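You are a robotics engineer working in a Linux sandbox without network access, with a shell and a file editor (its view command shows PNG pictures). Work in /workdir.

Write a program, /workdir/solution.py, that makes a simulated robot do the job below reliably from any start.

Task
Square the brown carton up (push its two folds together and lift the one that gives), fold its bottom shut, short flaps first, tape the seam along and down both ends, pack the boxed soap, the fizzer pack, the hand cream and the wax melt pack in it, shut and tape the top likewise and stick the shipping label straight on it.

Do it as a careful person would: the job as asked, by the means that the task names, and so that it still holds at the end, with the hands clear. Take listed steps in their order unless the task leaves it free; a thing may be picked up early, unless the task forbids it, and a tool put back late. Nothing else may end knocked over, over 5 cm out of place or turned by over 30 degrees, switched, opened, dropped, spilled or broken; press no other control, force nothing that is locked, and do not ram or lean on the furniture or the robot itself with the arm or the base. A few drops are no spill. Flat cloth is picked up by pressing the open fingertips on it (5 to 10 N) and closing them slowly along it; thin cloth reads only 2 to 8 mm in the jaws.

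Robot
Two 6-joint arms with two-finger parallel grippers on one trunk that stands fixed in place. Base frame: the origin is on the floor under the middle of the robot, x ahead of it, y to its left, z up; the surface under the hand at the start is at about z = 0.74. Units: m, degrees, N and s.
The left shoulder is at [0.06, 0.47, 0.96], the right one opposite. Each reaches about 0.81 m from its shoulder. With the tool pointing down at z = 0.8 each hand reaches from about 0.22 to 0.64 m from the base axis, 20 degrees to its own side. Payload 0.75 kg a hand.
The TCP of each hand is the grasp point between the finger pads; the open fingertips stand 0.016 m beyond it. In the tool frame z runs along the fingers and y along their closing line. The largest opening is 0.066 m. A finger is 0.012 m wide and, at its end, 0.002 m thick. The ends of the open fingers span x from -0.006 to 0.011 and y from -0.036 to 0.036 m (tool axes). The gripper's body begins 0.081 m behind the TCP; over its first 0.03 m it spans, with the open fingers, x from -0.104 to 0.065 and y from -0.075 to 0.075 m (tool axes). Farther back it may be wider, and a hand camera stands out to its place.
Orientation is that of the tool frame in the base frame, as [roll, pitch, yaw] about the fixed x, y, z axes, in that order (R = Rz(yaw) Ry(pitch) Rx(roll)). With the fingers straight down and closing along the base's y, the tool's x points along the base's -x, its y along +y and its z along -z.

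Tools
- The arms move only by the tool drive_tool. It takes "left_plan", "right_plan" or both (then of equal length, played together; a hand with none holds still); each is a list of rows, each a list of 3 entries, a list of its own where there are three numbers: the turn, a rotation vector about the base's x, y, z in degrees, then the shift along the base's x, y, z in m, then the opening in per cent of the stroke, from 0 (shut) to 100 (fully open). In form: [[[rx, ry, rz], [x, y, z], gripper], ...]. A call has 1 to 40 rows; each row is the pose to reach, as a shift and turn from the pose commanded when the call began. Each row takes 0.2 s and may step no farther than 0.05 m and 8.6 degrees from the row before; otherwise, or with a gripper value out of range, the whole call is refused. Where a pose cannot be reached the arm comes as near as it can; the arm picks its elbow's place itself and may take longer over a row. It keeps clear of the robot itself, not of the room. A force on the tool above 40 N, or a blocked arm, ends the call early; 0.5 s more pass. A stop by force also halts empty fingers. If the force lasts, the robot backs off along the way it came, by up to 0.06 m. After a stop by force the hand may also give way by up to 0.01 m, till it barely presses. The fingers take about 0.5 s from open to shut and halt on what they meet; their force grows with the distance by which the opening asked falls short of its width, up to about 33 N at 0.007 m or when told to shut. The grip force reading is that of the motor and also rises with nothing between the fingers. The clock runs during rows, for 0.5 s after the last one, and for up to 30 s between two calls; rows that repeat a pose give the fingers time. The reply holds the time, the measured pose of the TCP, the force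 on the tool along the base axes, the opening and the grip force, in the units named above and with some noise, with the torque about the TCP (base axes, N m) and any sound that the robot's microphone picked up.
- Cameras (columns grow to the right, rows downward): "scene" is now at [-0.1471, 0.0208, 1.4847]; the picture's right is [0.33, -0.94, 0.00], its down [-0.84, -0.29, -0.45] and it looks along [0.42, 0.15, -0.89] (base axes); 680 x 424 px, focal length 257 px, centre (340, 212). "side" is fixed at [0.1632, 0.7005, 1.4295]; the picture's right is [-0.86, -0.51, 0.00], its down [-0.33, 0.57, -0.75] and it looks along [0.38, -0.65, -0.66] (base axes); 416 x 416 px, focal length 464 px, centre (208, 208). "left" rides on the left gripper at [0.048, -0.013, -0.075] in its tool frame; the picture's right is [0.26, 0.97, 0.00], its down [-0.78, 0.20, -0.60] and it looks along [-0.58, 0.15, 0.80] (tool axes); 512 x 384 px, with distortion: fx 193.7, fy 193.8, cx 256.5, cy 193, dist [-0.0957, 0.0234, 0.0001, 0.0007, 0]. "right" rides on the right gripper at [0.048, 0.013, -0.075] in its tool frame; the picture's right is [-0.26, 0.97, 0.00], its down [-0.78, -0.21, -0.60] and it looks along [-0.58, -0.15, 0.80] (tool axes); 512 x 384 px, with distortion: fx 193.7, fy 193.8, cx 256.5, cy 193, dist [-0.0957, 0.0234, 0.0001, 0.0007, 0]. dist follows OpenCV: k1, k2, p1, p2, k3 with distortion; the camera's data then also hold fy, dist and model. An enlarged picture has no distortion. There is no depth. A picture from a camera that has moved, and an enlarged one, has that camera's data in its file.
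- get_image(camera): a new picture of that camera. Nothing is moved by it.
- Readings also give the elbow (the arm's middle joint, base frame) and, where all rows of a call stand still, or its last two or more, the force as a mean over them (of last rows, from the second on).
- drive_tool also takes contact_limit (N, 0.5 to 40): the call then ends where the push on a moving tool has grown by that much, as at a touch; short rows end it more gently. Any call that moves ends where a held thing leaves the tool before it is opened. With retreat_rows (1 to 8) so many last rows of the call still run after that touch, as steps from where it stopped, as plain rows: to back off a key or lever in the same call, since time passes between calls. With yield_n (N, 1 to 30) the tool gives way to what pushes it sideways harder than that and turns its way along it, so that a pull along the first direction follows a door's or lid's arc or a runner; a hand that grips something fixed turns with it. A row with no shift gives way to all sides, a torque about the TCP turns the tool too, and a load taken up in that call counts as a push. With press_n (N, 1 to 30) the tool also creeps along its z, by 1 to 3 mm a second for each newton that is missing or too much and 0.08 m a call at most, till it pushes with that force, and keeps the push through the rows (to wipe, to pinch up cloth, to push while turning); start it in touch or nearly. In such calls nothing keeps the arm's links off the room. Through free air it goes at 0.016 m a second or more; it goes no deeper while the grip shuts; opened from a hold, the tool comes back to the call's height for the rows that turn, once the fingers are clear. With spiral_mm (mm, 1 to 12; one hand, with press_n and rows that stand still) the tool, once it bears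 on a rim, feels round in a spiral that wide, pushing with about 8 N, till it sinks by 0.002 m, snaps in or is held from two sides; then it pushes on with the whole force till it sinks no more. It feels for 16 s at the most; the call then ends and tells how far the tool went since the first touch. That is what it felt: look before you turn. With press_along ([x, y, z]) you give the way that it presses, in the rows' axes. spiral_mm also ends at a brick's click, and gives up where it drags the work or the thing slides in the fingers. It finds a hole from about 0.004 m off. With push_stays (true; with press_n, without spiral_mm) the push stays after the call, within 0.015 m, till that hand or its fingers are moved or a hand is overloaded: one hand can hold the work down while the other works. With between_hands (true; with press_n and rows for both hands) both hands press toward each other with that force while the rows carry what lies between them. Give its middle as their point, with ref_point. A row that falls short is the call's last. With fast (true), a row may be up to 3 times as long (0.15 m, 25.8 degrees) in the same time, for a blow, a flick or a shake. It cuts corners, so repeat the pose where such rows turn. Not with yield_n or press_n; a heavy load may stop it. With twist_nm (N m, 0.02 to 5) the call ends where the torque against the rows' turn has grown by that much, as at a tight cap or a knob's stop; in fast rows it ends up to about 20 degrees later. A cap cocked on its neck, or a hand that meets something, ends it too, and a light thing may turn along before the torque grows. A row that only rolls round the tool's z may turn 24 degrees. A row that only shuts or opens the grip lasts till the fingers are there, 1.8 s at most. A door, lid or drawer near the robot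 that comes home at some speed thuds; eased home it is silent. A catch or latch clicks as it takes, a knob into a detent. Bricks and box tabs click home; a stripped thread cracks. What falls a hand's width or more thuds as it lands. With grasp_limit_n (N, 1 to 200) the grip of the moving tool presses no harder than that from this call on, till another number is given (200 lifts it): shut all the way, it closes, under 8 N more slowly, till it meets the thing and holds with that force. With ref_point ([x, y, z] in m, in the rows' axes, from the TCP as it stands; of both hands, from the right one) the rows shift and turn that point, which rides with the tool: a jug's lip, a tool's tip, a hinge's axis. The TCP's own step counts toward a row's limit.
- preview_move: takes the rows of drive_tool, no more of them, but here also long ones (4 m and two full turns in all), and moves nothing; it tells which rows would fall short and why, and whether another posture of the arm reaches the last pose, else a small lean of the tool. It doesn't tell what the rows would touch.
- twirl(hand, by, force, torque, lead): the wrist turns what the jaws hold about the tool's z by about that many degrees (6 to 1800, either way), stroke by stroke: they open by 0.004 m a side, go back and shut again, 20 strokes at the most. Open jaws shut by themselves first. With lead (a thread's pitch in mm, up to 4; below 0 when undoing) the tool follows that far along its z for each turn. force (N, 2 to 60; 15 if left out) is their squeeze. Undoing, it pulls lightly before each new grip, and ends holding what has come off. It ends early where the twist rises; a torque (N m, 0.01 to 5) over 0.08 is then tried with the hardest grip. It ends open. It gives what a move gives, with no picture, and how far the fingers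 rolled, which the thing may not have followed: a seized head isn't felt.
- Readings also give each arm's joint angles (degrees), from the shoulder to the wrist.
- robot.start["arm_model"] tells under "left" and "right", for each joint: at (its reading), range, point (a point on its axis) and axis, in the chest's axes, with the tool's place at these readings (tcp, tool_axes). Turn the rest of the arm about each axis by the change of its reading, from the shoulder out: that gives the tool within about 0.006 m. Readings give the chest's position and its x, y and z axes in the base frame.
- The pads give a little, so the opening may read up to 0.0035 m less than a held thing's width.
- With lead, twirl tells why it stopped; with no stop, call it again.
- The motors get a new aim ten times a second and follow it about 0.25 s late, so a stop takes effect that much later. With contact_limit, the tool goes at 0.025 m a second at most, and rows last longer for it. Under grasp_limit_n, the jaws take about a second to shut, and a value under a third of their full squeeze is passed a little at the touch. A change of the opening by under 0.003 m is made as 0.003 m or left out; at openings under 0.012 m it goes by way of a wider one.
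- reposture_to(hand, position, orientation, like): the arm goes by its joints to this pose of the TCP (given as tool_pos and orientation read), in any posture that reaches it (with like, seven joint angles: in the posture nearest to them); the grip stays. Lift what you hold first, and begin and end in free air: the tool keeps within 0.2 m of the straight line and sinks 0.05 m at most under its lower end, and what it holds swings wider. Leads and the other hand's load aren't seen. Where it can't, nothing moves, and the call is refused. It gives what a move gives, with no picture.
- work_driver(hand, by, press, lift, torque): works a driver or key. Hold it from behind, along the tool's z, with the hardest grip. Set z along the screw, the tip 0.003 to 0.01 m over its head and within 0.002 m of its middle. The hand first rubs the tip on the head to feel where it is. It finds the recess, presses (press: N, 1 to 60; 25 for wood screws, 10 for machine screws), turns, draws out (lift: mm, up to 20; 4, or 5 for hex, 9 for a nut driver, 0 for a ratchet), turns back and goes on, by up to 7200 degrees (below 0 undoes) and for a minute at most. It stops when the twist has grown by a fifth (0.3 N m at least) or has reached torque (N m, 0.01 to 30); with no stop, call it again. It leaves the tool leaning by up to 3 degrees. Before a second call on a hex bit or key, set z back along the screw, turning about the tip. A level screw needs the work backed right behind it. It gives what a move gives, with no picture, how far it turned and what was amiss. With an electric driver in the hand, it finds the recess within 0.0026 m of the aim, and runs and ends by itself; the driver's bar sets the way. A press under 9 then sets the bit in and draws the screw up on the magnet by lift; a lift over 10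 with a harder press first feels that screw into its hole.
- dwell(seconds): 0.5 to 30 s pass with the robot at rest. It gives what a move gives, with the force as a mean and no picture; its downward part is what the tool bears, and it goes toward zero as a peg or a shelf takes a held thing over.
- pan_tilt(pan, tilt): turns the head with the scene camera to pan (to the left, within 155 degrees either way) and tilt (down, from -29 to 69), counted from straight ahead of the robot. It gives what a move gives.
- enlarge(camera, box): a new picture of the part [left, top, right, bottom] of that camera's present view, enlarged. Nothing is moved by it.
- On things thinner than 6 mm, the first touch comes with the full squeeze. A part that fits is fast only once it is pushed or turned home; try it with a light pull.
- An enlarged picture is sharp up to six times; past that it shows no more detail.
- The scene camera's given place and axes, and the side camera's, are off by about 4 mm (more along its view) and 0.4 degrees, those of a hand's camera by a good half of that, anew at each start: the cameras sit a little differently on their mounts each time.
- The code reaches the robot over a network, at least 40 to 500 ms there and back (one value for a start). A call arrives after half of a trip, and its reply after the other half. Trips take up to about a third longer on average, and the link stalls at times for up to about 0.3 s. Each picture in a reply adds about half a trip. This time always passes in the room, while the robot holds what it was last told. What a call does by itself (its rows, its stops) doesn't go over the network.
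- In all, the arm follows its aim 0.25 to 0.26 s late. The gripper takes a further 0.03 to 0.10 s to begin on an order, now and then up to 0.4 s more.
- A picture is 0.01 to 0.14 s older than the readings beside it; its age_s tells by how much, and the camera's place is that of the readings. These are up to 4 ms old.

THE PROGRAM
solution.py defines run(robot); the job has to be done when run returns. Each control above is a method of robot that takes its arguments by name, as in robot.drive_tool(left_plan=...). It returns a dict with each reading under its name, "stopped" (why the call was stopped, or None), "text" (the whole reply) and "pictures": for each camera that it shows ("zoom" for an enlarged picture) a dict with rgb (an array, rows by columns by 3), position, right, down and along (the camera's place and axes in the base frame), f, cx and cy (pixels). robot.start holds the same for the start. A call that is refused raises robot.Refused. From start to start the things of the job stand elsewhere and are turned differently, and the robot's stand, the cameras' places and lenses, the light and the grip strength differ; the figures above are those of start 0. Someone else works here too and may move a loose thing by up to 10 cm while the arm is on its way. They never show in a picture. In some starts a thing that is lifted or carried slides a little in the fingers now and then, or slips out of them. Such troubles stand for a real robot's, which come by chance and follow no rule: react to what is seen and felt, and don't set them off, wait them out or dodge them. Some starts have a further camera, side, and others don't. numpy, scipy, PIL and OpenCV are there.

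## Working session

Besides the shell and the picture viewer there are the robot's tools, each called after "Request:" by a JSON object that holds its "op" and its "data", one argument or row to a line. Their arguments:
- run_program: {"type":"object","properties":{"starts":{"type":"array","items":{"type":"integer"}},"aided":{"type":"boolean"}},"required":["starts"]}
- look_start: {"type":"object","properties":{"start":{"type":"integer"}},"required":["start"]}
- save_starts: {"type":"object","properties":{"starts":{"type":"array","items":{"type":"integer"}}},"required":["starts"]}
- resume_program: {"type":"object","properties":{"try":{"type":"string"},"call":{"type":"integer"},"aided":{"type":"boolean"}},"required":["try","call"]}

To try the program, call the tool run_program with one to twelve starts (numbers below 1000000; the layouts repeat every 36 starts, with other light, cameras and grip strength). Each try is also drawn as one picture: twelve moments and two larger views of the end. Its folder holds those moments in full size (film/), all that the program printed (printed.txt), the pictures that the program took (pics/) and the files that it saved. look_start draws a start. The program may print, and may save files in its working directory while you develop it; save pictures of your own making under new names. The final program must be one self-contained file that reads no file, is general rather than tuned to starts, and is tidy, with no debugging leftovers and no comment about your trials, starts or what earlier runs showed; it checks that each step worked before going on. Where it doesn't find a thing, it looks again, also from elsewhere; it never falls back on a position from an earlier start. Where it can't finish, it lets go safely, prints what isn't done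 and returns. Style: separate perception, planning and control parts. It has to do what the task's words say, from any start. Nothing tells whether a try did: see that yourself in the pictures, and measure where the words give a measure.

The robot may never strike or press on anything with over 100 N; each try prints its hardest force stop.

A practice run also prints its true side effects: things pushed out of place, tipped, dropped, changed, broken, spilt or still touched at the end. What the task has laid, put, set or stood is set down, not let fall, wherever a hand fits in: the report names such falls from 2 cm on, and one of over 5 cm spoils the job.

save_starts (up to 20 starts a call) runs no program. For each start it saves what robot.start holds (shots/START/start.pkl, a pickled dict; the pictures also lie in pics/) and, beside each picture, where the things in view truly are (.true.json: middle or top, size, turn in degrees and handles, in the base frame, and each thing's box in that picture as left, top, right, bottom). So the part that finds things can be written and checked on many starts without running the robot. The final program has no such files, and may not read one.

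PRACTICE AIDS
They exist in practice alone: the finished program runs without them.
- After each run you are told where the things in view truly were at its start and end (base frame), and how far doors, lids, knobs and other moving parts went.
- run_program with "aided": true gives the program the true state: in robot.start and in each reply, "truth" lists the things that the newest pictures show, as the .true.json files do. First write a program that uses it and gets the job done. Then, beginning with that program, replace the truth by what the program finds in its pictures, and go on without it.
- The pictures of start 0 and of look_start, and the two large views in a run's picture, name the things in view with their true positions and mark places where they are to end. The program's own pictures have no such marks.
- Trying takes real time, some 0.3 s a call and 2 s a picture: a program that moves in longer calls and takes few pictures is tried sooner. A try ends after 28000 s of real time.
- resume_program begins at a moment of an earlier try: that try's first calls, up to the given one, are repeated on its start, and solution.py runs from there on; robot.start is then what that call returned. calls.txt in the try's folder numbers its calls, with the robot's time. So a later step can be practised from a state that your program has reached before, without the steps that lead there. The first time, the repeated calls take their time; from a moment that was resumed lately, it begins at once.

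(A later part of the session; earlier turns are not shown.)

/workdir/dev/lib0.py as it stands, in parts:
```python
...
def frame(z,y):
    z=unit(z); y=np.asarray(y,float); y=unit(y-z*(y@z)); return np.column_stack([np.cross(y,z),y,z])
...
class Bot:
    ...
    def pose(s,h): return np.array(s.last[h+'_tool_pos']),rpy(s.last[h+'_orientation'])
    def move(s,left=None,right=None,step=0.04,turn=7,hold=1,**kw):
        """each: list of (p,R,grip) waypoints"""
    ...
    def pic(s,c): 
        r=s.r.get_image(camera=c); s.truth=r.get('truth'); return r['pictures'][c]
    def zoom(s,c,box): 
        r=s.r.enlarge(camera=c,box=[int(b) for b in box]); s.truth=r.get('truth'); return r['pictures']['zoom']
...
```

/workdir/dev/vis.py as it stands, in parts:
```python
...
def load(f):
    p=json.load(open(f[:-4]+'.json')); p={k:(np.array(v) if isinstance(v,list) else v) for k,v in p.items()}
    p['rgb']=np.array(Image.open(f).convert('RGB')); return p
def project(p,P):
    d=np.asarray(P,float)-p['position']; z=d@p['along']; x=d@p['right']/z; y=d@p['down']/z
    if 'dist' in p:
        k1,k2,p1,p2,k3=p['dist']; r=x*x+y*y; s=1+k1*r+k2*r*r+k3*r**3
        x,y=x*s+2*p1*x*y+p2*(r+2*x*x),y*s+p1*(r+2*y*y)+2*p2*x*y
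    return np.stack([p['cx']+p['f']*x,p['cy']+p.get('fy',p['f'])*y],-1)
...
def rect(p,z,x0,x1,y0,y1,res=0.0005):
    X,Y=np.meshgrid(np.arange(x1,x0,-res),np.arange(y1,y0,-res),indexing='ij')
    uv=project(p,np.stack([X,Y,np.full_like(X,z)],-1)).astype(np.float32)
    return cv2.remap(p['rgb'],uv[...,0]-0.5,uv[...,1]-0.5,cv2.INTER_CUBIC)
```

```bash
cd /workdir; cat > solution.py <<'EOF'
import sys,os
sys.path.insert(0,'/workdir/dev')
from lib0 import *
from vis import project
def run(robot):
    b=Bot(robot)
    D=frame([0,0,-1],[0,1,0])
    pl,pr=b.pose('left')[0],b.pose('right')[0]
    b.move(left=[([pl[0],pl[1],1.1],D),([0.3,0.66,1.13],D)],right=[([pr[0],pr[1],1.1],D),([0.3,-0.6,1.13],D)])
    robot.pan_tilt(pan=5,tilt=52)
    p=b.pic('scene'); T={t['name']:t for t in b.truth}
    def z(P,w):
        u,v=project(p,P); b.zoom('scene',[u-w,v-w*424/680,u+w,v+w*424/680]); T.update({t['name']:t for t in b.truth})
    z((0.47,0.05,0.75),170)
    z((0.68,0.0,0.77),80)
    c=(np.array(T['brown carton left wall']['pivot'])+T['brown carton back wall']['pivot'])/2+[0,0.07,0]
    z(c,85)
    z(np.mean([T[n]['centre'] for n in('boxed soap','fizzer pack','hand cream','wax melt pack')],0),57)
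    z(T['label feeder']['centre'],57)
    json.dump(T,open('truth.json','w'))
EOF
```

```text
(no output)
```

Request:
{"op": "run_program", "data": {
  "starts": [1,2,3,4,6,7,9,10,12,15,19,22],
  "aided": true
}}

```text
start 1: the program ran to its end; ended at 3 s after 8 calls; force stops 0; side effects: none; picture: runs/006_start1/film.png
truly, at the start (base frame, m): brown carton middle [0.422, 0.118, 0.742], turned -104.0 degrees; boxed soap middle [0.525, 0.412, 0.763], turned -163.0 degrees; brown carton inside top [0.378, 0.129, 0.818], turned -104.0 degrees; fizzer pack middle [0.426, 0.382, 0.767], turned -163.0 degrees; hand cream middle [0.547, 0.333, 0.764], turned -163.0 degrees; wax melt pack middle [0.446, 0.305, 0.761], turned -163.0 degrees; shipping label middle [0.323, -0.207, 0.815], turned -94.0 degrees; brown carton back bottom flap middle [0.298, -0.006, 0.751], turned to 0.0 degrees (shut 90.0, open 0.0); brown carton back wall middle [0.385, -0.028, 0.751], turned to 178.0 degrees (shut 90.0, open 0.0); brown carton front bottom flap middle [0.335, 0.14, 0.742], turned to 0.0 degrees (shut 90.0, open 0.0); brown carton back top flap middle [0.471, -0.05, 0.751], turned to 0.0 degrees (shut 90.0, open 0.0); brown carton left bottom flap middle [0.348, 0.173, 0.748], turned to 0.0 degrees (shut 90.0, open 0.0); label feeder middle [0.349, -0.208, 0.777], turned -94.0 degrees; pink rosette middle [0.538, 0.524, 0.786], turned -90.0 degrees; brown carton left wall middle [0.43, 0.152, 0.748], turned to 2.0 degrees (shut 90.0, open 0.0); order board middle [0.487, 0.359, 0.744], turned -163.0 degrees
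truly, at the end (base frame, m): brown carton middle [0.422, 0.118, 0.742], turned -104.0 degrees; boxed soap middle [0.525, 0.412, 0.763], turned -163.0 degrees; brown carton inside top [0.378, 0.129, 0.818], turned -104.0 degrees; fizzer pack middle [0.426, 0.382, 0.767], turned -163.0 degrees; hand cream middle [0.547, 0.333, 0.764], turned -163.0 degrees; wax melt pack middle [0.446, 0.305, 0.761], turned -163.0 degrees; shipping label middle [0.323, -0.207, 0.815], turned -94.0 degrees; brown carton back bottom flap middle [0.298, -0.006, 0.751], turned to 0.0 degrees (shut 90.0, open 0.0); brown carton back wall middle [0.385, -0.028, 0.751], turned to 178.0 degrees (shut 90.0, open 0.0); pink rosette middle [0.538, 0.524, 0.786], turned -90.0 degrees; brown carton front bottom flap middle [0.335, 0.14, 0.742], turned to 0.0 degrees (shut 90.0, open 0.0); label feeder middle [0.349, -0.208, 0.777], turned -94.0 degrees; brown carton back top flap middle [0.471, -0.05, 0.751], turned to 0.0 degrees (shut 90.0, open 0.0); brown carton left bottom flap middle [0.348, 0.173, 0.748], turned to 0.0 degrees (shut 90.0, open 0.0); order board middle [0.487, 0.359, 0.744], turned -163.0 degrees; brown carton left wall middle [0.43, 0.152, 0.748], turned to 2.0 degrees (shut 90.0, open 0.0)
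truly, parts that move: brown carton back bottom flap turns from 90 (shut) to 0 (open) degrees: 0 at the start, 0 to 0 on the way, 0 at the end; brown carton back wall turns from 90 (shut) to 0 (open) degrees: 178 at the start, 178 to 178 on the way, 178 at the end; brown carton front bottom flap turns from 90 (shut) to 0 (open) degrees: 0 at the start, 0 to 0 on the way, 0 at the end; brown carton back top flap turns from 90 (shut) to 0 (open) degrees: 0 at the start, 0 to 0 on the way, 0 at the end; brown carton left bottom flap turns from 90 (shut) to 0 (open) degrees: 0 at the start, 0 to 0 on the way, 0 at the end; brown carton left wall turns from 90 (shut) to 0 (open) degrees: 2 at the start, 2 to 2 on the way, 2 at the end

start 2: the program crashed; ended at 3 s after 7 calls; force stops 0; side effects: none; picture: runs/006_start2/film.png
truly, at the start (base frame, m): brown carton middle [0.343, 0.183, 0.742], turned -87.0 degrees; boxed soap middle [0.705, 0.406, 0.763], turned 171.0 degrees; brown carton inside top [0.298, 0.18, 0.818], turned -87.0 degrees; fizzer pack middle [0.603, 0.423, 0.767], turned 171.0 degrees; hand cream middle [0.69, 0.325, 0.764], turned 171.0 degrees; wax melt pack middle [0.587, 0.344, 0.761], turned 171.0 degrees; shipping label middle [0.366, -0.224, 0.815], turned -88.0 degrees; pink rosette middle [0.488, 0.524, 0.786], turned -90.0 degrees; brown carton back bottom flap middle [0.262, 0.028, 0.751], turned to 0.0 degrees (shut 90.0, open 0.0); brown carton back wall middle [0.351, 0.033, 0.751], turned to 178.0 degrees (shut 90.0, open 0.0); hat box price card middle [0.562, 0.52, 0.783], turned -90.0 degrees; brown carton back top flap middle [0.44, 0.038, 0.751], turned to 0.0 degrees (shut 90.0, open 0.0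); brown carton front bottom flap middle [0.254, 0.178, 0.742], turned to 0.0 degrees (shut 90.0, open 0.0); brown carton left bottom flap middle [0.256, 0.213, 0.748], turned to 0.0 degrees (shut 90.0, open 0.0); greeting card pick middle [0.628, 0.522, 0.805], turned -90.0 degrees; brown carton left wall middle [0.341, 0.218, 0.748], turned to 2.0 degrees (shut 90.0, open 0.0)
truly, at the end (base frame, m): brown carton middle [0.343, 0.183, 0.742], turned -87.0 degrees; boxed soap middle [0.705, 0.406, 0.763], turned 171.0 degrees; brown carton inside top [0.298, 0.18, 0.818], turned -87.0 degrees; fizzer pack middle [0.603, 0.423, 0.767], turned 171.0 degrees; hand cream middle [0.69, 0.325, 0.764], turned 171.0 degrees; wax melt pack middle [0.587, 0.344, 0.761], turned 171.0 degrees; shipping label middle [0.366, -0.224, 0.815], turned -88.0 degrees; pink rosette middle [0.488, 0.524, 0.786], turned -90.0 degrees; brown carton back bottom flap middle [0.262, 0.028, 0.751], turned to 0.0 degrees (shut 90.0, open 0.0); brown carton back wall middle [0.351, 0.033, 0.751], turned to 178.0 degrees (shut 90.0, open 0.0); hat box price card middle [0.562, 0.52, 0.783], turned -90.0 degrees; brown carton back top flap middle [0.44, 0.038, 0.751], turned to 0.0 degrees (shut 90.0, open 0.0); brown carton front bottom flap middle [0.254, 0.178, 0.742], turned to 0.0 degrees (shut 90.0, open 0.0); greeting card pick middle [0.628, 0.522, 0.805], turned -90.0 degrees; brown carton left bottom flap middle [0.256, 0.213, 0.748], turned to 0.0 degrees (shut 90.0, open 0.0); brown carton left wall middle [0.341, 0.218, 0.748], turned to 2.0 degrees (shut 90.0, open 0.0)
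truly, parts that move: brown carton back bottom flap turns from 90 (shut) to 0 (open) degrees: 0 at the start, 0 to 0 on the way, 0 at the end; brown carton back wall turns from 90 (shut) to 0 (open) degrees: 178 at the start, 178 to 178 on the way, 178 at the end; brown carton back top flap turns from 90 (shut) to 0 (open) degrees: 0 at the start, 0 to 0 on the way, 0 at the end; brown carton front bottom flap turns from 90 (shut) to 0 (open) degrees: 0 at the start, 0 to 0 on the way, 0 at the end; brown carton left bottom flap turns from 90 (shut) to 0 (open) degrees: 0 at the start, 0 to 0 on the way, 0 at the end; brown carton left wall turns from 90 (shut) to 0 (open) degrees: 2 at the start, 2 to 2 on the way, 2 at the end
Traceback (most recent call last):
  File "solution.py", line 19, in run
    z(T['label feeder']['centre'],57)
      ~^^^^^^^^^^^^^^^^
KeyError: 'label feeder'

start 3: the program crashed; ended at 7 s after 5 calls; force stops 0; side effects: none; picture: runs/006_start3/film.png
truly, at the start (base frame, m): brown carton middle [0.353, 0.015, 0.742], turned -90.0 degrees; boxed soap middle [0.638, 0.198, 0.763], turned 77.0 degrees; brown carton inside top [0.308, 0.015, 0.818], turned -90.0 degrees; fizzer pack middle [0.66, 0.299, 0.767], turned 77.0 degrees; hand cream middle [0.558, 0.217, 0.764], turned 77.0 degrees; wax melt pack middle [0.583, 0.319, 0.761], turned 77.0 degrees; shipping label middle [0.333, -0.325, 0.815], turned -90.0 degrees; brown carton front bottom flap middle [0.264, 0.015, 0.742], turned to 0.0 degrees (shut 90.0, open 0.0); brown carton back bottom flap middle [0.264, -0.135, 0.751], turned to 0.0 degrees (shut 90.0, open 0.0); brown carton left bottom flap middle [0.268, 0.05, 0.748], turned to 0.0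 degrees (shut 90.0, open 0.0); brown carton back wall middle [0.353, -0.135, 0.751], turned to 178.0 degrees (shut 90.0, open 0.0); brown carton left wall middle [0.353, 0.05, 0.748], turned to 2.0 degrees (shut 90.0, open 0.0); brown carton right bottom flap middle [0.268, -0.17, 0.744], turned to -0.0 degrees (shut 90.0, open 0.0); brown carton front top flap middle [0.442, 0.015, 0.742], turned to 0.0 degrees (shut 90.0, open 0.0); brown carton back top flap middle [0.442, -0.135, 0.751], turned to 0.0 degrees (shut 90.0, open 0.0); brown carton left top flap middle [0.438, 0.05, 0.748], turned to 0.0 degrees (shut 90.0, open 0.0)
truly, at the end (base frame, m): brown carton middle [0.353, 0.015, 0.742], turned -90.0 degrees; boxed soap middle [0.638, 0.198, 0.763], turned 77.0 degrees; brown carton inside top [0.308, 0.015, 0.818], turned -90.0 degrees; fizzer pack middle [0.66, 0.299, 0.767], turned 77.0 degrees; hand cream middle [0.558, 0.217, 0.764], turned 77.0 degrees; wax melt pack middle [0.583, 0.319, 0.761], turned 77.0 degrees; shipping label middle [0.333, -0.325, 0.815], turned -90.0 degrees
truly, parts that move: brown carton front bottom flap turns from 90 (shut) to 0 (open) degrees: 0 at the start, 0 to 0 on the way, 0 at the end; brown carton back bottom flap turns from 90 (shut) to 0 (open) degrees: 0 at the start, 0 to 0 on the way, 0 at the end; brown carton left bottom flap turns from 90 (shut) to 0 (open) degrees: 0 at the start, 0 to 0 on the way, 0 at the end; brown carton back wall turns from 90 (shut) to 0 (open) degrees: 178 at the start, 178 to 178 on the way, 178 at the end; brown carton left wall turns from 90 (shut) to 0 (open) degrees: 2 at the start, 2 to 2 on the way, 2 at the end; brown carton right bottom flap turns from 90 (shut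) to 0 (open) degrees: -0 at the start, -0 to -0 on the way, -0 at the end; brown carton front top flap turns from 90 (shut) to 0 (open) degrees: 0 at the start, 0 to 0 on the way, 0 at the end; brown carton back top flap turns from 90 (shut) to 0 (open) degrees: 0 at the start, 0 to 0 on the way, 0 at the end
Traceback (most recent call last):
  File "solution.py", line 16, in run
    c=(np.array(T['brown carton left wall']['pivot'])+T['brown carton back wall']['pivot'])/2+[0,0.07,0]
                ~^^^^^^^^^^^^^^^^^^^^^^^^^^
KeyError: 'brown carton left wall'

start 4: the program crashed; ended at 7 s after 5 calls; force stops 0; side effects: none; picture: runs/006_start4/film.png
truly, at the start (base frame, m): brown carton middle [0.329, 0.101, 0.742], turned -79.0 degrees; boxed soap middle [0.576, 0.211, 0.763], turned 70.0 degrees; brown carton inside top [0.286, 0.092, 0.818], turned -79.0 degrees; fizzer pack middle [0.612, 0.308, 0.767], turned 70.0 degrees; hand cream middle [0.5, 0.241, 0.764], turned 70.0 degrees; wax melt pack middle [0.538, 0.339, 0.761], turned 70.0 degrees; shipping label middle [0.338, -0.268, 0.815], turned -95.0 degrees; pink rosette middle [0.438, 0.474, 0.786], turned -90.0 degrees; brown carton back bottom flap middle [0.272, -0.063, 0.751], turned to 0.0 degrees (shut 90.0, open 0.0); brown carton back wall middle [0.359, -0.046, 0.751], turned to 178.0 degrees (shut 90.0, open 0.0); brown carton right bottom flap middle [0.283, -0.097, 0.744], turned to -0.0 degrees (shut 90.0, open 0.0); brown carton right wall middle [0.366, -0.08, 0.744], turned to 2.0 degrees (shut 90.0, open 0.0); hat box price card middle [0.512, 0.47, 0.783], turned -90.0 degrees; brown carton front bottom flap middle [0.242, 0.084, 0.742], turned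 to 0.0 degrees (shut 90.0, open 0.0); greeting card pick middle [0.578, 0.472, 0.805], turned -90.0 degrees; brown carton left bottom flap middle [0.239, 0.119, 0.748], turned to 0.0 degrees (shut 90.0, open 0.0)
truly, at the end (base frame, m): brown carton middle [0.329, 0.101, 0.742], turned -79.0 degrees; boxed soap middle [0.576, 0.211, 0.763], turned 70.0 degrees; brown carton inside top [0.286, 0.092, 0.818], turned -79.0 degrees; fizzer pack middle [0.612, 0.308, 0.767], turned 70.0 degrees; hand cream middle [0.5, 0.241, 0.764], turned 70.0 degrees; wax melt pack middle [0.538, 0.339, 0.761], turned 70.0 degrees; shipping label middle [0.338, -0.268, 0.815], turned -95.0 degrees; pink rosette middle [0.438, 0.474, 0.786], turned -90.0 degrees; green foam riser middle [0.518, 0.577, 0.777], turned -90.0 degrees; hat box price card middle [0.512, 0.47, 0.783], turned -90.0 degrees; greeting card pick middle [0.578, 0.472, 0.805], turned -90.0 degrees; pink hat box middle [0.536, 0.78, 0.781], turned -90.0 degrees
truly, parts that move: brown carton back bottom flap turns from 90 (shut) to 0 (open) degrees: 0 at the start, 0 to 0 on the way, 0 at the end; brown carton back wall turns from 90 (shut) to 0 (open) degrees: 178 at the start, 178 to 178 on the way, 178 at the end; brown carton right bottom flap turns from 90 (shut) to 0 (open) degrees: -0 at the start, -0 to -0 on the way, -0 at the end; brown carton right wall turns from 90 (shut) to 0 (open) degrees: 2 at the start, 2 to 2 on the way, 2 at the end; brown carton front bottom flap turns from 90 (shut) to 0 (open) degrees: 0 at the start, 0 to 0 on the way, 0 at the end; brown carton left bottom flap turns from 90 (shut) to 0 (open) degrees: 0 at the start, 0 to 0 on the way, 0 at the end
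Traceback (most recent call last):
  File "solution.py", line 16, in run
    c=(np.array(T['brown carton left wall']['pivot'])+T['brown carton back wall']['pivot'])/2+[0,0.07,0]
                ~^^^^^^^^^^^^^^^^^^^^^^^^^^
KeyError: 'brown carton left wall'

start 6: the program crashed; ended at 7 s after 7 calls; force stops 0; side effects: none; picture: runs/006_start6/film.png
truly, at the start (base frame, m): brown carton middle [0.403, 0.115, 0.742], turned -90.0 degrees; boxed soap middle [0.429, 0.302, 0.763], turned -7.0 degrees; brown carton inside top [0.358, 0.115, 0.818], turned -90.0 degrees; fizzer pack middle [0.532, 0.29, 0.767], turned -7.0 degrees; hand cream middle [0.44, 0.384, 0.764], turned -7.0 degrees; wax melt pack middle [0.544, 0.369, 0.761], turned -7.0 degrees; shipping label middle [0.383, -0.225, 0.815], turned -90.0 degrees; brown carton back bottom flap middle [0.314, -0.035, 0.751], turned to 0.0 degrees (shut 90.0, open 0.0); brown carton back wall middle [0.403, -0.035, 0.751], turned to 178.0 degrees (shut 90.0, open 0.0); brown carton front bottom flap middle [0.314, 0.115, 0.742], turned to 0.0 degrees (shut 90.0, open 0.0); brown carton left bottom flap middle [0.318, 0.15, 0.748], turned to 0.0 degrees (shut 90.0, open 0.0); brown carton left wall middle [0.403, 0.15, 0.748], turned to 2.0 degrees (shut 90.0, open 0.0); brown carton back top flap middle [0.492, -0.035, 0.751], turned to 0.0 degrees (shut 90.0, open 0.0); label feeder middle [0.409, -0.225, 0.777], turned -90.0 degrees; pink rosette middle [0.538, 0.524, 0.786], turned -90.0 degrees; brown carton front top flap middle [0.492, 0.115, 0.742], turned to 0.0 degrees (shut 90.0, open 0.0)
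truly, at the end (base frame, m): brown carton middle [0.403, 0.115, 0.742], turned -90.0 degrees; boxed soap middle [0.429, 0.302, 0.763], turned -7.0 degrees; brown carton inside top [0.358, 0.115, 0.818], turned -90.0 degrees; fizzer pack middle [0.532, 0.29, 0.767], turned -7.0 degrees; hand cream middle [0.44, 0.384, 0.764], turned -7.0 degrees; wax melt pack middle [0.544, 0.369, 0.761], turned -7.0 degrees; shipping label middle [0.383, -0.225, 0.815], turned -90.0 degrees; brown carton back bottom flap middle [0.314, -0.035, 0.751], turned to 0.0 degrees (shut 90.0, open 0.0); pink rosette middle [0.538, 0.524, 0.786], turned -90.0 degrees; brown carton back wall middle [0.403, -0.035, 0.751], turned to 178.0 degrees (shut 90.0, open 0.0); brown carton front bottom flap middle [0.314, 0.115, 0.742], turned to 0.0 degrees (shut 90.0, open 0.0); brown carton left bottom flap middle [0.318, 0.15, 0.748], turned to 0.0 degrees (shut 90.0, open 0.0); order board middle [0.485, 0.336, 0.744], turned -7.0 degrees; hat box price card middle [0.612, 0.52, 0.783], turned -90.0 degrees; brown carton left wall middle [0.403, 0.15, 0.748], turned to 2.0 degrees (shut 90.0, open 0.0); brown carton back top flap middle [0.492, -0.035, 0.751], turned to 0.0 degrees (shut 90.0, open 0.0)
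truly, parts that move: brown carton back bottom flap turns from 90 (shut) to 0 (open) degrees: 0 at the start, 0 to 0 on the way, 0 at the end; brown carton back wall turns from 90 (shut) to 0 (open) degrees: 178 at the start, 178 to 178 on the way, 178 at the end; brown carton front bottom flap turns from 90 (shut) to 0 (open) degrees: 0 at the start, 0 to 0 on the way, 0 at the end; brown carton left bottom flap turns from 90 (shut) to 0 (open) degrees: 0 at the start, 0 to 0 on the way, 0 at the end; brown carton left wall turns from 90 (shut) to 0 (open) degrees: 2 at the start, 2 to 2 on the way, 2 at the end; brown carton back top flap turns from 90 (shut) to 0 (open) degrees: 0 at the start, 0 to 0 on the way, 0 at the end; brown carton front top flap turns from 90 (shut) to 0 (open) degrees: 0 at the start, 0 to 0 on the way, 0 at the end; brown carton right bottom flap turns from 90 (shut) to 0 (open) degrees: -0 at the start, -0 to -0 on the way, -0 at the end
Traceback (most recent call last):
  File "solution.py", line 19, in run
    z(T['label feeder']['centre'],57)
      ~^^^^^^^^^^^^^^^^
KeyError: 'label feeder'

start 7: the program ran to its end; ended at 4 s after 8 calls; force stops 0; side effects: none; picture: runs/006_start7/film.png
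truly, at the start (base frame, m): brown carton middle [0.262, 0.183, 0.742], turned -69.0 degrees; boxed soap middle [0.562, 0.334, 0.763], turned 104.0 degrees; brown carton inside top [0.22, 0.167, 0.818], turned -69.0 degrees; fizzer pack middle [0.536, 0.435, 0.767], turned 104.0 degrees; hand cream middle [0.482, 0.316, 0.764], turned 104.0 degrees; wax melt pack middle [0.458, 0.418, 0.761], turned 104.0 degrees; shipping label middle [0.358, -0.165, 0.815], turned -85.0 degrees; brown carton back wall middle [0.317, 0.044, 0.751], turned to 178.0 degrees (shut 90.0, open 0.0); brown carton back bottom flap middle [0.234, 0.012, 0.751], turned to 0.0 degrees (shut 90.0, open 0.0); brown carton back top flap middle [0.399, 0.076, 0.751], turned to 0.0 degrees (shut 90.0, open 0.0); label feeder middle [0.384, -0.163, 0.777], turned -85.0 degrees; brown carton front bottom flap middle [0.179, 0.151, 0.742], turned to 0.0 degrees (shut 90.0, open 0.0); brown carton left bottom flap middle [0.17, 0.185, 0.748], turned to 0.0 degrees (shut 90.0, open 0.0); brown carton left wall middle [0.249, 0.216, 0.748], turned to 2.0 degrees (shut 90.0, open 0.0); brown carton front top flap middle [0.345, 0.216, 0.742], turned to 0.0 degrees (shut 90.0, open 0.0); pink rosette middle [0.438, 0.574, 0.786], turned -90.0 degrees
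truly, at the end (base frame, m): brown carton middle [0.262, 0.183, 0.742], turned -69.0 degrees; boxed soap middle [0.562, 0.334, 0.763], turned 104.0 degrees; brown carton inside top [0.22, 0.167, 0.818], turned -69.0 degrees; fizzer pack middle [0.536, 0.435, 0.767], turned 104.0 degrees; hand cream middle [0.482, 0.316, 0.764], turned 104.0 degrees; wax melt pack middle [0.458, 0.418, 0.761], turned 104.0 degrees; shipping label middle [0.358, -0.165, 0.815], turned -85.0 degrees; brown carton back wall middle [0.317, 0.044, 0.751], turned to 178.0 degrees (shut 90.0, open 0.0); brown carton back bottom flap middle [0.234, 0.012, 0.751], turned to 0.0 degrees (shut 90.0, open 0.0); pink rosette middle [0.438, 0.574, 0.786], turned -90.0 degrees; brown carton back top flap middle [0.399, 0.076, 0.751], turned to 0.0 degrees (shut 90.0, open 0.0); label feeder middle [0.384, -0.163, 0.777], turned -85.0 degrees; greeting card pick middle [0.578, 0.572, 0.805], turned -90.0 degrees; hat box price card middle [0.512, 0.57, 0.783], turned -90.0 degrees; brown carton front bottom flap middle [0.179, 0.151, 0.742], turned to 0.0 degrees (shut 90.0, open 0.0); brown carton left wall middle [0.249, 0.216, 0.748], turned to 2.0 degrees (shut 90.0, open 0.0)
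truly, parts that move: brown carton back wall turns from 90 (shut) to 0 (open) degrees: 178 at the start, 178 to 178 on the way, 178 at the end; brown carton back bottom flap turns from 90 (shut) to 0 (open) degrees: 0 at the start, 0 to 0 on the way, 0 at the end; brown carton back top flap turns from 90 (shut) to 0 (open) degrees: 0 at the start, 0 to 0 on the way, 0 at the end; brown carton front bottom flap turns from 90 (shut) to 0 (open) degrees: 0 at the start, 0 to 0 on the way, 0 at the end; brown carton left bottom flap turns from 90 (shut) to 0 (open) degrees: 0 at the start, 0 to 0 on the way, 0 at the end; brown carton left wall turns from 90 (shut) to 0 (open) degrees: 2 at the start, 2 to 2 on the way, 2 at the end; brown carton front top flap turns from 90 (shut) to 0 (open) degrees: 0 at the start, 0 to 0 on the way, 0 at the end

start 9: the program ran to its end; ended at 5 s after 8 calls; force stops 0; side effects: none; picture: runs/006_start9/film.png
truly, at the start (base frame, m): brown carton middle [0.416, 0.23, 0.742], turned -79.0 degrees; boxed soap middle [0.674, 0.38, 0.763], turned -98.0 degrees; brown carton inside top [0.372, 0.222, 0.818], turned -79.0 degrees; fizzer pack middle [0.66, 0.277, 0.767], turned -98.0 degrees; hand cream middle [0.755, 0.367, 0.764], turned -98.0 degrees; wax melt pack middle [0.739, 0.263, 0.761], turned -98.0 degrees; shipping label middle [0.42, -0.164, 0.815], turned -83.0 degrees; brown carton back bottom flap middle [0.356, 0.067, 0.751], turned to 0.0 degrees (shut 90.0, open 0.0); brown carton back wall middle [0.444, 0.083, 0.751], turned to 178.0 degrees (shut 90.0, open 0.0); brown carton front bottom flap middle [0.328, 0.214, 0.742], turned to 0.0 degrees (shut 90.0, open 0.0); brown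 carton left bottom flap middle [0.326, 0.249, 0.748], turned to 0.0 degrees (shut 90.0, open 0.0); label feeder middle [0.446, -0.161, 0.777], turned -83.0 degrees; brown carton back top flap middle [0.531, 0.1, 0.751], turned to 0.0 degrees (shut 90.0, open 0.0); brown carton left wall middle [0.409, 0.265, 0.748], turned to 2.0 degrees (shut 90.0, open 0.0); brown carton left top flap middle [0.492, 0.281, 0.748], turned to 0.0 degrees (shut 90.0, open 0.0); brown carton front top flap middle [0.503, 0.247, 0.742], turned to 0.0 degrees (shut 90.0, open 0.0)
truly, at the end (base frame, m): brown carton middle [0.416, 0.23, 0.742], turned -79.0 degrees; boxed soap middle [0.674, 0.38, 0.763], turned -98.0 degrees; brown carton inside top [0.372, 0.222, 0.818], turned -79.0 degrees; fizzer pack middle [0.66, 0.277, 0.767], turned -98.0 degrees; hand cream middle [0.755, 0.367, 0.764], turned -98.0 degrees; wax melt pack middle [0.739, 0.263, 0.761], turned -98.0 degrees; shipping label middle [0.42, -0.164, 0.815], turned -83.0 degrees; brown carton back bottom flap middle [0.356, 0.067, 0.751], turned to 0.0 degrees (shut 90.0, open 0.0); brown carton back wall middle [0.444, 0.083, 0.751], turned to 178.0 degrees (shut 90.0, open 0.0); brown carton front bottom flap middle [0.328, 0.214, 0.742], turned to 0.0 degrees (shut 90.0, open 0.0); brown carton left bottom flap middle [0.326, 0.249, 0.748], turned to 0.0 degrees (shut 90.0, open 0.0); label feeder middle [0.446, -0.161, 0.777], turned -83.0 degrees; brown carton left wall middle [0.409, 0.265, 0.748], turned to 2.0 degrees (shut 90.0, open 0.0); brown carton back top flap middle [0.531, 0.1, 0.751], turned to 0.0 degrees (shut 90.0, open 0.0); brown carton left top flap middle [0.492, 0.281, 0.748], turned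 to 0.0 degrees (shut 90.0, open 0.0); brown carton front top flap middle [0.503, 0.247, 0.742], turned to 0.0 degrees (shut 90.0, open 0.0)
truly, parts that move: brown carton back bottom flap turns from 90 (shut) to 0 (open) degrees: 0 at the start, 0 to 0 on the way, 0 at the end; brown carton back wall turns from 90 (shut) to 0 (open) degrees: 178 at the start, 178 to 178 on the way, 178 at the end; brown carton front bottom flap turns from 90 (shut) to 0 (open) degrees: 0 at the start, 0 to 0 on the way, 0 at the end; brown carton left bottom flap turns from 90 (shut) to 0 (open) degrees: 0 at the start, 0 to 0 on the way, 0 at the end; brown carton back top flap turns from 90 (shut) to 0 (open) degrees: 0 at the start, 0 to 0 on the way, 0 at the end; brown carton left wall turns from 90 (shut) to 0 (open) degrees: 2 at the start, 2 to 2 on the way, 2 at the end; brown carton left top flap turns from 90 (shut) to 0 (open) degrees: 0 at the start, 0 to 0 on the way, 0 at the end; brown carton front top flap turns from 90 (shut) to 0 (open) degrees: 0 at the start, 0 to 0 on the way, 0 at the end

start 10: the program crashed; ended at 7 s after 5 calls; force stops 0; side effects: none; picture: runs/006_start10/film.png
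truly, at the start (base frame, m): brown carton middle [0.399, 0.033, 0.742], turned -85.0 degrees; boxed soap middle [0.571, 0.188, 0.763], turned 7.0 degrees; brown carton inside top [0.355, 0.029, 0.818], turned -85.0 degrees; fizzer pack middle [0.674, 0.2, 0.767], turned 7.0 degrees; hand cream middle [0.563, 0.27, 0.764], turned 7.0 degrees; wax melt pack middle [0.668, 0.28, 0.761], turned 7.0 degrees; shipping label middle [0.395, -0.325, 0.815], turned -77.0 degrees; brown carton back bottom flap middle [0.325, -0.125, 0.751], turned to 0.0 degrees (shut 90.0, open 0.0); brown carton back wall middle [0.414, -0.116, 0.751], turned to 178.0 degrees (shut 90.0, open 0.0); brown carton right bottom flap middle [0.332, -0.159, 0.744], turned to -0.0 degrees (shut 90.0, open 0.0); brown carton front bottom flap middle [0.311, 0.025, 0.742], turned to 0.0 degrees (shut 90.0, open 0.0); brown carton back top flap middle [0.502, -0.108, 0.751], turned to 0.0 degrees (shut 90.0, open 0.0); brown carton left bottom flap middle [0.311, 0.06, 0.748], turned to 0.0 degrees (shut 90.0, open 0.0); brown carton left wall middle [0.396, 0.068, 0.748], turned to 2.0 degrees (shut 90.0, open 0.0); label feeder middle [0.42, -0.319, 0.777], turned -77.0 degrees; brown carton left top flap middle [0.481, 0.076, 0.748], turned to 0.0 degrees (shut 90.0, open 0.0)
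truly, at the end (base frame, m): brown carton middle [0.399, 0.033, 0.742], turned -85.0 degrees; boxed soap middle [0.571, 0.188, 0.763], turned 7.0 degrees; brown carton inside top [0.355, 0.029, 0.818], turned -85.0 degrees; fizzer pack middle [0.674, 0.2, 0.767], turned 7.0 degrees; hand cream middle [0.563, 0.27, 0.764], turned 7.0 degrees; wax melt pack middle [0.668, 0.28, 0.761], turned 7.0 degrees; shipping label middle [0.395, -0.325, 0.815], turned -77.0 degrees
truly, parts that move: brown carton back bottom flap turns from 90 (shut) to 0 (open) degrees: 0 at the start, 0 to 0 on the way, 0 at the end; brown carton back wall turns from 90 (shut) to 0 (open) degrees: 178 at the start, 178 to 178 on the way, 178 at the end; brown carton right bottom flap turns from 90 (shut) to 0 (open) degrees: -0 at the start, -0 to -0 on the way, -0 at the end; brown carton front bottom flap turns from 90 (shut) to 0 (open) degrees: 0 at the start, 0 to 0 on the way, 0 at the end; brown carton back top flap turns from 90 (shut) to 0 (open) degrees: 0 at the start, 0 to 0 on the way, 0 at the end; brown carton left bottom flap turns from 90 (shut) to 0 (open) degrees: 0 at the start, 0 to 0 on the way, 0 at the end; brown carton left wall turns from 90 (shut) to 0 (open) degrees: 2 at the start, 2 to 2 on the way, 2 at the end; brown carton left top flap turns from 90 (shut) to 0 (open) degrees: 0 at the start, 0 to 0 on the way, 0 at the end
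Traceback (most recent call last):
  File "solution.py", line 16, in run
    c=(np.array(T['brown carton left wall']['pivot'])+T['brown carton back wall']['pivot'])/2+[0,0.07,0]
                ~^^^^^^^^^^^^^^^^^^^^^^^^^^
KeyError: 'brown carton left wall'

start 12: the program crashed; ended at 4 s after 7 calls; force stops 0; side effects: none; picture: runs/006_start12/film.png
truly, at the start (base frame, m): boxed soap middle [0.495, 0.26, 0.763], turned -2.0 degrees; brown carton inside top [0.411, 0.099, 0.818], turned -112.0 degrees; fizzer pack middle [0.598, 0.257, 0.767], turned -2.0 degrees; hand cream middle [0.499, 0.342, 0.764], turned -2.0 degrees; wax melt pack middle [0.604, 0.337, 0.761], turned -2.0 degrees; shipping label middle [0.344, -0.288, 0.815], turned -92.0 degrees; brown carton back bottom flap middle [0.315, -0.024, 0.751], turned to 0.0 degrees (shut 90.0, open 0.0); brown carton right bottom flap middle [0.306, -0.058, 0.744], turned to -0.0 degrees (shut 90.0, open 0.0); brown carton back wall middle [0.398, -0.057, 0.751], turned to 178.0 degrees (shut 90.0, open 0.0); brown carton right wall middle [0.385, -0.09, 0.744], turned to 2.0 degrees (shut 90.0, open 0.0); brown carton front bottom flap middle [0.37, 0.115, 0.742], turned to 0.0 degrees (shut 90.0, open 0.0); brown carton left bottom flap middle [0.387, 0.147, 0.748], turned to 0.0 degrees (shut 90.0, open 0.0); brown carton back top flap middle [0.48, -0.089, 0.751], turned to 0.0 degrees (shut 90.0, open 0.0); brown carton right top flap middle [0.464, -0.121, 0.744], turned to -0.0 degrees (shut 90.0, open 0.0); brown carton left wall middle [0.466, 0.115, 0.748], turned to 2.0 degrees (shut 90.0, open 0.0); brown carton front top flap middle [0.535, 0.05, 0.742], turned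 to 0.0 degrees (shut 90.0, open 0.0)
truly, at the end (base frame, m): brown carton middle [0.453, 0.083, 0.742], turned -112.0 degrees; boxed soap middle [0.495, 0.26, 0.763], turned -2.0 degrees; brown carton inside top [0.411, 0.099, 0.818], turned -112.0 degrees; fizzer pack middle [0.598, 0.257, 0.767], turned -2.0 degrees; hand cream middle [0.499, 0.342, 0.764], turned -2.0 degrees; wax melt pack middle [0.604, 0.337, 0.761], turned -2.0 degrees; shipping label middle [0.344, -0.288, 0.815], turned -92.0 degrees; brown carton back bottom flap middle [0.315, -0.024, 0.751], turned to 0.0 degrees (shut 90.0, open 0.0); brown carton right bottom flap middle [0.306, -0.058, 0.744], turned to -0.0 degrees (shut 90.0, open 0.0); brown carton back wall middle [0.398, -0.057, 0.751], turned to 178.0 degrees (shut 90.0, open 0.0); brown carton left bottom flap middle [0.387, 0.147, 0.748], turned to 0.0 degrees (shut 90.0, open 0.0); brown carton right wall middle [0.385, -0.09, 0.744], turned to 2.0 degrees (shut 90.0, open 0.0); brown carton front bottom flap middle [0.37, 0.115, 0.742], turned to 0.0 degrees (shut 90.0, open 0.0); brown carton left wall middle [0.466, 0.115, 0.748], turned to 2.0 degrees (shut 90.0, open 0.0); brown carton back top flap middle [0.48, -0.089, 0.751], turned to 0.0 degrees (shut 90.0, open 0.0); brown carton right top flap middle [0.464, -0.121, 0.744], turned to -0.0 degrees (shut 90.0, open 0.0)
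truly, parts that move: brown carton back bottom flap turns from 90 (shut) to 0 (open) degrees: 0 at the start, 0 to 0 on the way, 0 at the end; brown carton right bottom flap turns from 90 (shut) to 0 (open) degrees: -0 at the start, -0 to -0 on the way, -0 at the end; brown carton back wall turns from 90 (shut) to 0 (open) degrees: 178 at the start, 178 to 178 on the way, 178 at the end; brown carton right wall turns from 90 (shut) to 0 (open) degrees: 2 at the start, 2 to 2 on the way, 2 at the end; brown carton front bottom flap turns from 90 (shut) to 0 (open) degrees: 0 at the start, 0 to 0 on the way, 0 at the end; brown carton left bottom flap turns from 90 (shut) to 0 (open) degrees: 0 at the start, 0 to 0 on the way, 0 at the end; brown carton back top flap turns from 90 (shut) to 0 (open) degrees: 0 at the start, 0 to 0 on the way, 0 at the end; brown carton right top flap turns from 90 (shut) to 0 (open) degrees: -0 at the start, -0 to -0 on the way, -0 at the end
Traceback (most recent call last):
  File "solution.py", line 19, in run
    z(T['label feeder']['centre'],57)
      ~^^^^^^^^^^^^^^^^
KeyError: 'label feeder'

start 15: the program crashed; ended at 6 s after 5 calls; force stops 0; side effects: none; picture: runs/006_start15/film.png
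truly, at the start (base frame, m): boxed soap middle [0.563, 0.284, 0.763], turned -95.0 degrees; brown carton inside top [0.308, 0.015, 0.818], turned -90.0 degrees; fizzer pack middle [0.553, 0.18, 0.767], turned -95.0 degrees; hand cream middle [0.644, 0.274, 0.764], turned -95.0 degrees; wax melt pack middle [0.633, 0.17, 0.761], turned -95.0 degrees; shipping label middle [0.333, -0.325, 0.815], turned -90.0 degrees; brown carton back bottom flap middle [0.264, -0.135, 0.751], turned to 0.0 degrees (shut 90.0, open 0.0); brown carton back wall middle [0.353, -0.135, 0.751], turned to 178.0 degrees (shut 90.0, open 0.0); brown carton front bottom flap middle [0.264, 0.015, 0.742], turned to 0.0 degrees (shut 90.0, open 0.0); brown carton left bottom flap middle [0.268, 0.05, 0.748], turned to 0.0 degrees (shut 90.0, open 0.0); brown carton left wall middle [0.353, 0.05, 0.748], turned to 2.0 degrees (shut 90.0, open 0.0); pink soap rose middle [0.499, 0.908, 0.789], turned -90.0 degrees; brown carton back top flap middle [0.442, -0.135, 0.751], turned to 0.0 degrees (shut 90.0, open 0.0); brown carton front top flap middle [0.442, 0.015, 0.742], turned to 0.0 degrees (shut 90.0, open 0.0); brown carton left top flap middle [0.438, 0.05, 0.748], turned to 0.0 degrees (shut 90.0, open 0.0); red soap rose middle [0.566, 0.908, 0.789], turned -90.0 degrees
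truly, at the end (base frame, m): boxed soap middle [0.563, 0.284, 0.763], turned -95.0 degrees; brown carton inside top [0.308, 0.015, 0.818], turned -90.0 degrees; fizzer pack middle [0.553, 0.18, 0.767], turned -95.0 degrees; hand cream middle [0.644, 0.274, 0.764], turned -95.0 degrees; wax melt pack middle [0.633, 0.17, 0.761], turned -95.0 degrees; shipping label middle [0.333, -0.325, 0.815], turned -90.0 degrees; pink soap rose middle [0.499, 0.908, 0.789], turned -90.0 degrees
truly, parts that move: brown carton back bottom flap turns from 90 (shut) to 0 (open) degrees: 0 at the start, 0 to 0 on the way, 0 at the end; brown carton back wall turns from 90 (shut) to 0 (open) degrees: 178 at the start, 178 to 178 on the way, 178 at the end; brown carton front bottom flap turns from 90 (shut) to 0 (open) degrees: 0 at the start, 0 to 0 on the way, 0 at the end; brown carton left bottom flap turns from 90 (shut) to 0 (open) degrees: 0 at the start, 0 to 0 on the way, 0 at the end; brown carton left wall turns from 90 (shut) to 0 (open) degrees: 2 at the start, 2 to 2 on the way, 2 at the end; brown carton back top flap turns from 90 (shut) to 0 (open) degrees: 0 at the start, 0 to 0 on the way, 0 at the end; brown carton front top flap turns from 90 (shut) to 0 (open) degrees: 0 at the start, 0 to 0 on the way, 0 at the end; brown carton left top flap turns from 90 (shut) to 0 (open) degrees: 0 at the start, 0 to 0 on the way, 0 at the end
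Traceback (most recent call last):
  File "solution.py", line 16, in run
    c=(np.array(T['brown carton left wall']['pivot'])+T['brown carton back wall']['pivot'])/2+[0,0.07,0]
                ~^^^^^^^^^^^^^^^^^^^^^^^^^^
KeyError: 'brown carton left wall'

start 19: the program crashed; ended at 4 s after 7 calls; force stops 0; side effects: none; picture: runs/006_start19/film.png
truly, at the start (base frame, m): brown carton middle [0.307, 0.012, 0.742], turned -74.0 degrees; boxed soap middle [0.488, 0.3, 0.763], turned 168.0 degrees; brown carton inside top [0.264, 0.0, 0.818], turned -74.0 degrees; fizzer pack middle [0.387, 0.322, 0.767], turned 168.0 degrees; hand cream middle [0.469, 0.221, 0.764], turned 168.0 degrees; wax melt pack middle [0.367, 0.245, 0.761], turned 168.0 degrees; shipping label middle [0.36, -0.326, 0.815], turned -82.0 degrees; order board middle [0.429, 0.272, 0.744], turned 168.0 degrees; brown carton back wall middle [0.347, -0.133, 0.751], turned to 178.0 degrees (shut 90.0, open 0.0); pink rosette middle [0.438, 0.424, 0.786], turned -90.0 degrees; brown carton left top flap middle [0.379, 0.068, 0.748], turned to 0.0 degrees (shut 90.0, open 0.0); brown carton back top flap middle [0.433, -0.109, 0.751], turned to 0.0 degrees (shut 90.0, open 0.0); brown carton left wall middle [0.297, 0.045, 0.748], turned to 2.0 degrees (shut 90.0, open 0.0); brown carton front top flap middle [0.392, 0.035, 0.742], turned to 0.0 degrees (shut 90.0, open 0.0); brown carton back bottom flap middle [0.261, -0.157, 0.751], turned to 0.0 degrees (shut 90.0, open 0.0); brown carton front bottom flap middle [0.221, -0.012, 0.742], turned to 0.0 degrees (shut 90.0, open 0.0)
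truly, at the end (base frame, m): brown carton middle [0.307, 0.012, 0.742], turned -74.0 degrees; boxed soap middle [0.488, 0.3, 0.763], turned 168.0 degrees; brown carton inside top [0.264, 0.0, 0.818], turned -74.0 degrees; fizzer pack middle [0.387, 0.322, 0.767], turned 168.0 degrees; hand cream middle [0.469, 0.221, 0.764], turned 168.0 degrees; wax melt pack middle [0.367, 0.245, 0.761], turned 168.0 degrees; shipping label middle [0.36, -0.326, 0.815], turned -82.0 degrees; brown carton back wall middle [0.347, -0.133, 0.751], turned to 178.0 degrees (shut 90.0, open 0.0); brown carton back top flap middle [0.433, -0.109, 0.751], turned to 0.0 degrees (shut 90.0, open 0.0); brown carton left wall middle [0.297, 0.045, 0.748], turned to 2.0 degrees (shut 90.0, open 0.0); brown carton front top flap middle [0.392, 0.035, 0.742], turned to 0.0 degrees (shut 90.0, open 0.0); brown carton left top flap middle [0.379, 0.068, 0.748], turned to 0.0 degrees (shut 90.0, open 0.0); brown carton back bottom flap middle [0.261, -0.157, 0.751], turned to 0.0 degrees (shut 90.0, open 0.0); order board middle [0.429, 0.272, 0.744], turned 168.0 degrees; brown carton front bottom flap middle [0.221, -0.012, 0.742], turned to 0.0 degrees (shut 90.0, open 0.0); brown carton left bottom flap middle [0.216, 0.023, 0.748], turned to 0.0 degrees (shut 90.0, open 0.0)
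truly, parts that move: brown carton back wall turns from 90 (shut) to 0 (open) degrees: 178 at the start, 178 to 178 on the way, 178 at the end; brown carton left top flap turns from 90 (shut) to 0 (open) degrees: 0 at the start, 0 to 0 on the way, 0 at the end; brown carton back top flap turns from 90 (shut) to 0 (open) degrees: 0 at the start, 0 to 0 on the way, 0 at the end; brown carton left wall turns from 90 (shut) to 0 (open) degrees: 2 at the start, 2 to 2 on the way, 2 at the end; brown carton front top flap turns from 90 (shut) to 0 (open) degrees: 0 at the start, 0 to 0 on the way, 0 at the end; brown carton back bottom flap turns from 90 (shut) to 0 (open) degrees: 0 at the start, 0 to 0 on the way, 0 at the end; brown carton front bottom flap turns from 90 (shut) to 0 (open) degrees: 0 at the start, 0 to 0 on the way, 0 at the end; brown carton left bottom flap turns from 90 (shut) to 0 (open) degrees: 0 at the start, 0 to 0 on the way, 0 at the end
Traceback (most recent call last):
  File "solution.py", line 19, in run
    z(T['label feeder']['centre'],57)
      ~^^^^^^^^^^^^^^^^
KeyError: 'label feeder'

start 22: the program crashed; ended at 6 s after 5 calls; force stops 0; side effects: none; picture: runs/006_start22/film.png
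truly, at the start (base frame, m): brown carton middle [0.299, -0.011, 0.742], turned -82.0 degrees; boxed soap middle [0.381, 0.242, 0.763], turned -31.0 degrees; brown carton inside top [0.255, -0.017, 0.818], turned -82.0 degrees; fizzer pack middle [0.47, 0.188, 0.767], turned -31.0 degrees; hand cream middle [0.425, 0.311, 0.764], turned -31.0 degrees; wax melt pack middle [0.514, 0.254, 0.761], turned -31.0 degrees; shipping label middle [0.328, -0.334, 0.815], turned -90.0 degrees; brown carton back wall middle [0.32, -0.159, 0.751], turned to 178.0 degrees (shut 90.0, open 0.0); order board middle [0.446, 0.249, 0.744], turned -31.0 degrees; brown carton back top flap middle [0.407, -0.147, 0.751], turned to 0.0 degrees (shut 90.0, open 0.0); pink rosette middle [0.438, 0.424, 0.786], turned -90.0 degrees; brown carton front top flap middle [0.387, 0.001, 0.742], turned to 0.0 degrees (shut 90.0, open 0.0); brown carton left wall middle [0.294, 0.024, 0.748], turned to 2.0 degrees (shut 90.0, open 0.0); brown carton left top flap middle [0.378, 0.036, 0.748], turned to 0.0 degrees (shut 90.0, open 0.0); brown carton back bottom flap middle [0.232, -0.172, 0.751], turned to 0.0 degrees (shut 90.0, open 0.0); hat box price card middle [0.512, 0.42, 0.783], turned -90.0 degrees
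truly, at the end (base frame, m): brown carton middle [0.299, -0.011, 0.742], turned -82.0 degrees; boxed soap middle [0.381, 0.242, 0.763], turned -31.0 degrees; brown carton inside top [0.255, -0.017, 0.818], turned -82.0 degrees; fizzer pack middle [0.47, 0.188, 0.767], turned -31.0 degrees; hand cream middle [0.425, 0.311, 0.764], turned -31.0 degrees; wax melt pack middle [0.514, 0.254, 0.761], turned -31.0 degrees; shipping label middle [0.328, -0.334, 0.815], turned -90.0 degrees; pink soap rose middle [0.45, 0.908, 0.789], turned -90.0 degrees; pink rosette middle [0.438, 0.424, 0.786], turned -90.0 degrees; pink hat box middle [0.536, 0.73, 0.781], turned -90.0 degrees; green foam riser middle [0.518, 0.527, 0.777], turned -90.0 degrees; label feeder middle [0.354, -0.334, 0.777], turned -90.0 degrees
truly, parts that move: brown carton back wall turns from 90 (shut) to 0 (open) degrees: 178 at the start, 178 to 178 on the way, 178 at the end; brown carton back top flap turns from 90 (shut) to 0 (open) degrees: 0 at the start, 0 to 0 on the way, 0 at the end; brown carton front top flap turns from 90 (shut) to 0 (open) degrees: 0 at the start, 0 to 0 on the way, 0 at the end; brown carton left wall turns from 90 (shut) to 0 (open) degrees: 2 at the start, 2 to 2 on the way, 2 at the end; brown carton left top flap turns from 90 (shut) to 0 (open) degrees: 0 at the start, 0 to 0 on the way, 0 at the end; brown carton back bottom flap turns from 90 (shut) to 0 (open) degrees: 0 at the start, 0 to 0 on the way, 0 at the end
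Traceback (most recent call last):
  File "solution.py", line 16, in run
    c=(np.array(T['brown carton left wall']['pivot'])+T['brown carton back wall']['pivot'])/2+[0,0.07,0]
                ~^^^^^^^^^^^^^^^^^^^^^^^^^^
KeyError: 'brown carton left wall'
```

```bash
cd /workdir; python3 - <<'EOF'
import sys,glob; sys.path.insert(0,'/workdir/dev')
from vis import *
ims=[]
for s in [1,2,3,4,6,7,9,10,12,15,19,22]:
    f=sorted(glob.glob(f'runs/006_start{s}/pics/*_zoom.png'))[0]
    m=rect(load(f),0.76,0.1,0.95,-0.5,0.6,0.0025)
    for x in np.arange(0.1,0.96,0.1):
        for y in np.arange(-0.5,0.61,0.1): cv2.circle(m,(int((0.6-y)/0.0025),int((0.95-x)/0.0025)),1,(0,255,255) if abs(y)>0.01 else (255,255,255),-1)
    cv2.putText(m,str(s),(5,20),0,0.7,(255,255,0),2)
    ims.append(m)
Image.fromarray(np.vstack([np.hstack(ims[i:i+4]) for i in(0,4,8)])).save('/tmp/a.png')
EOF
```

```text
(no output)
```

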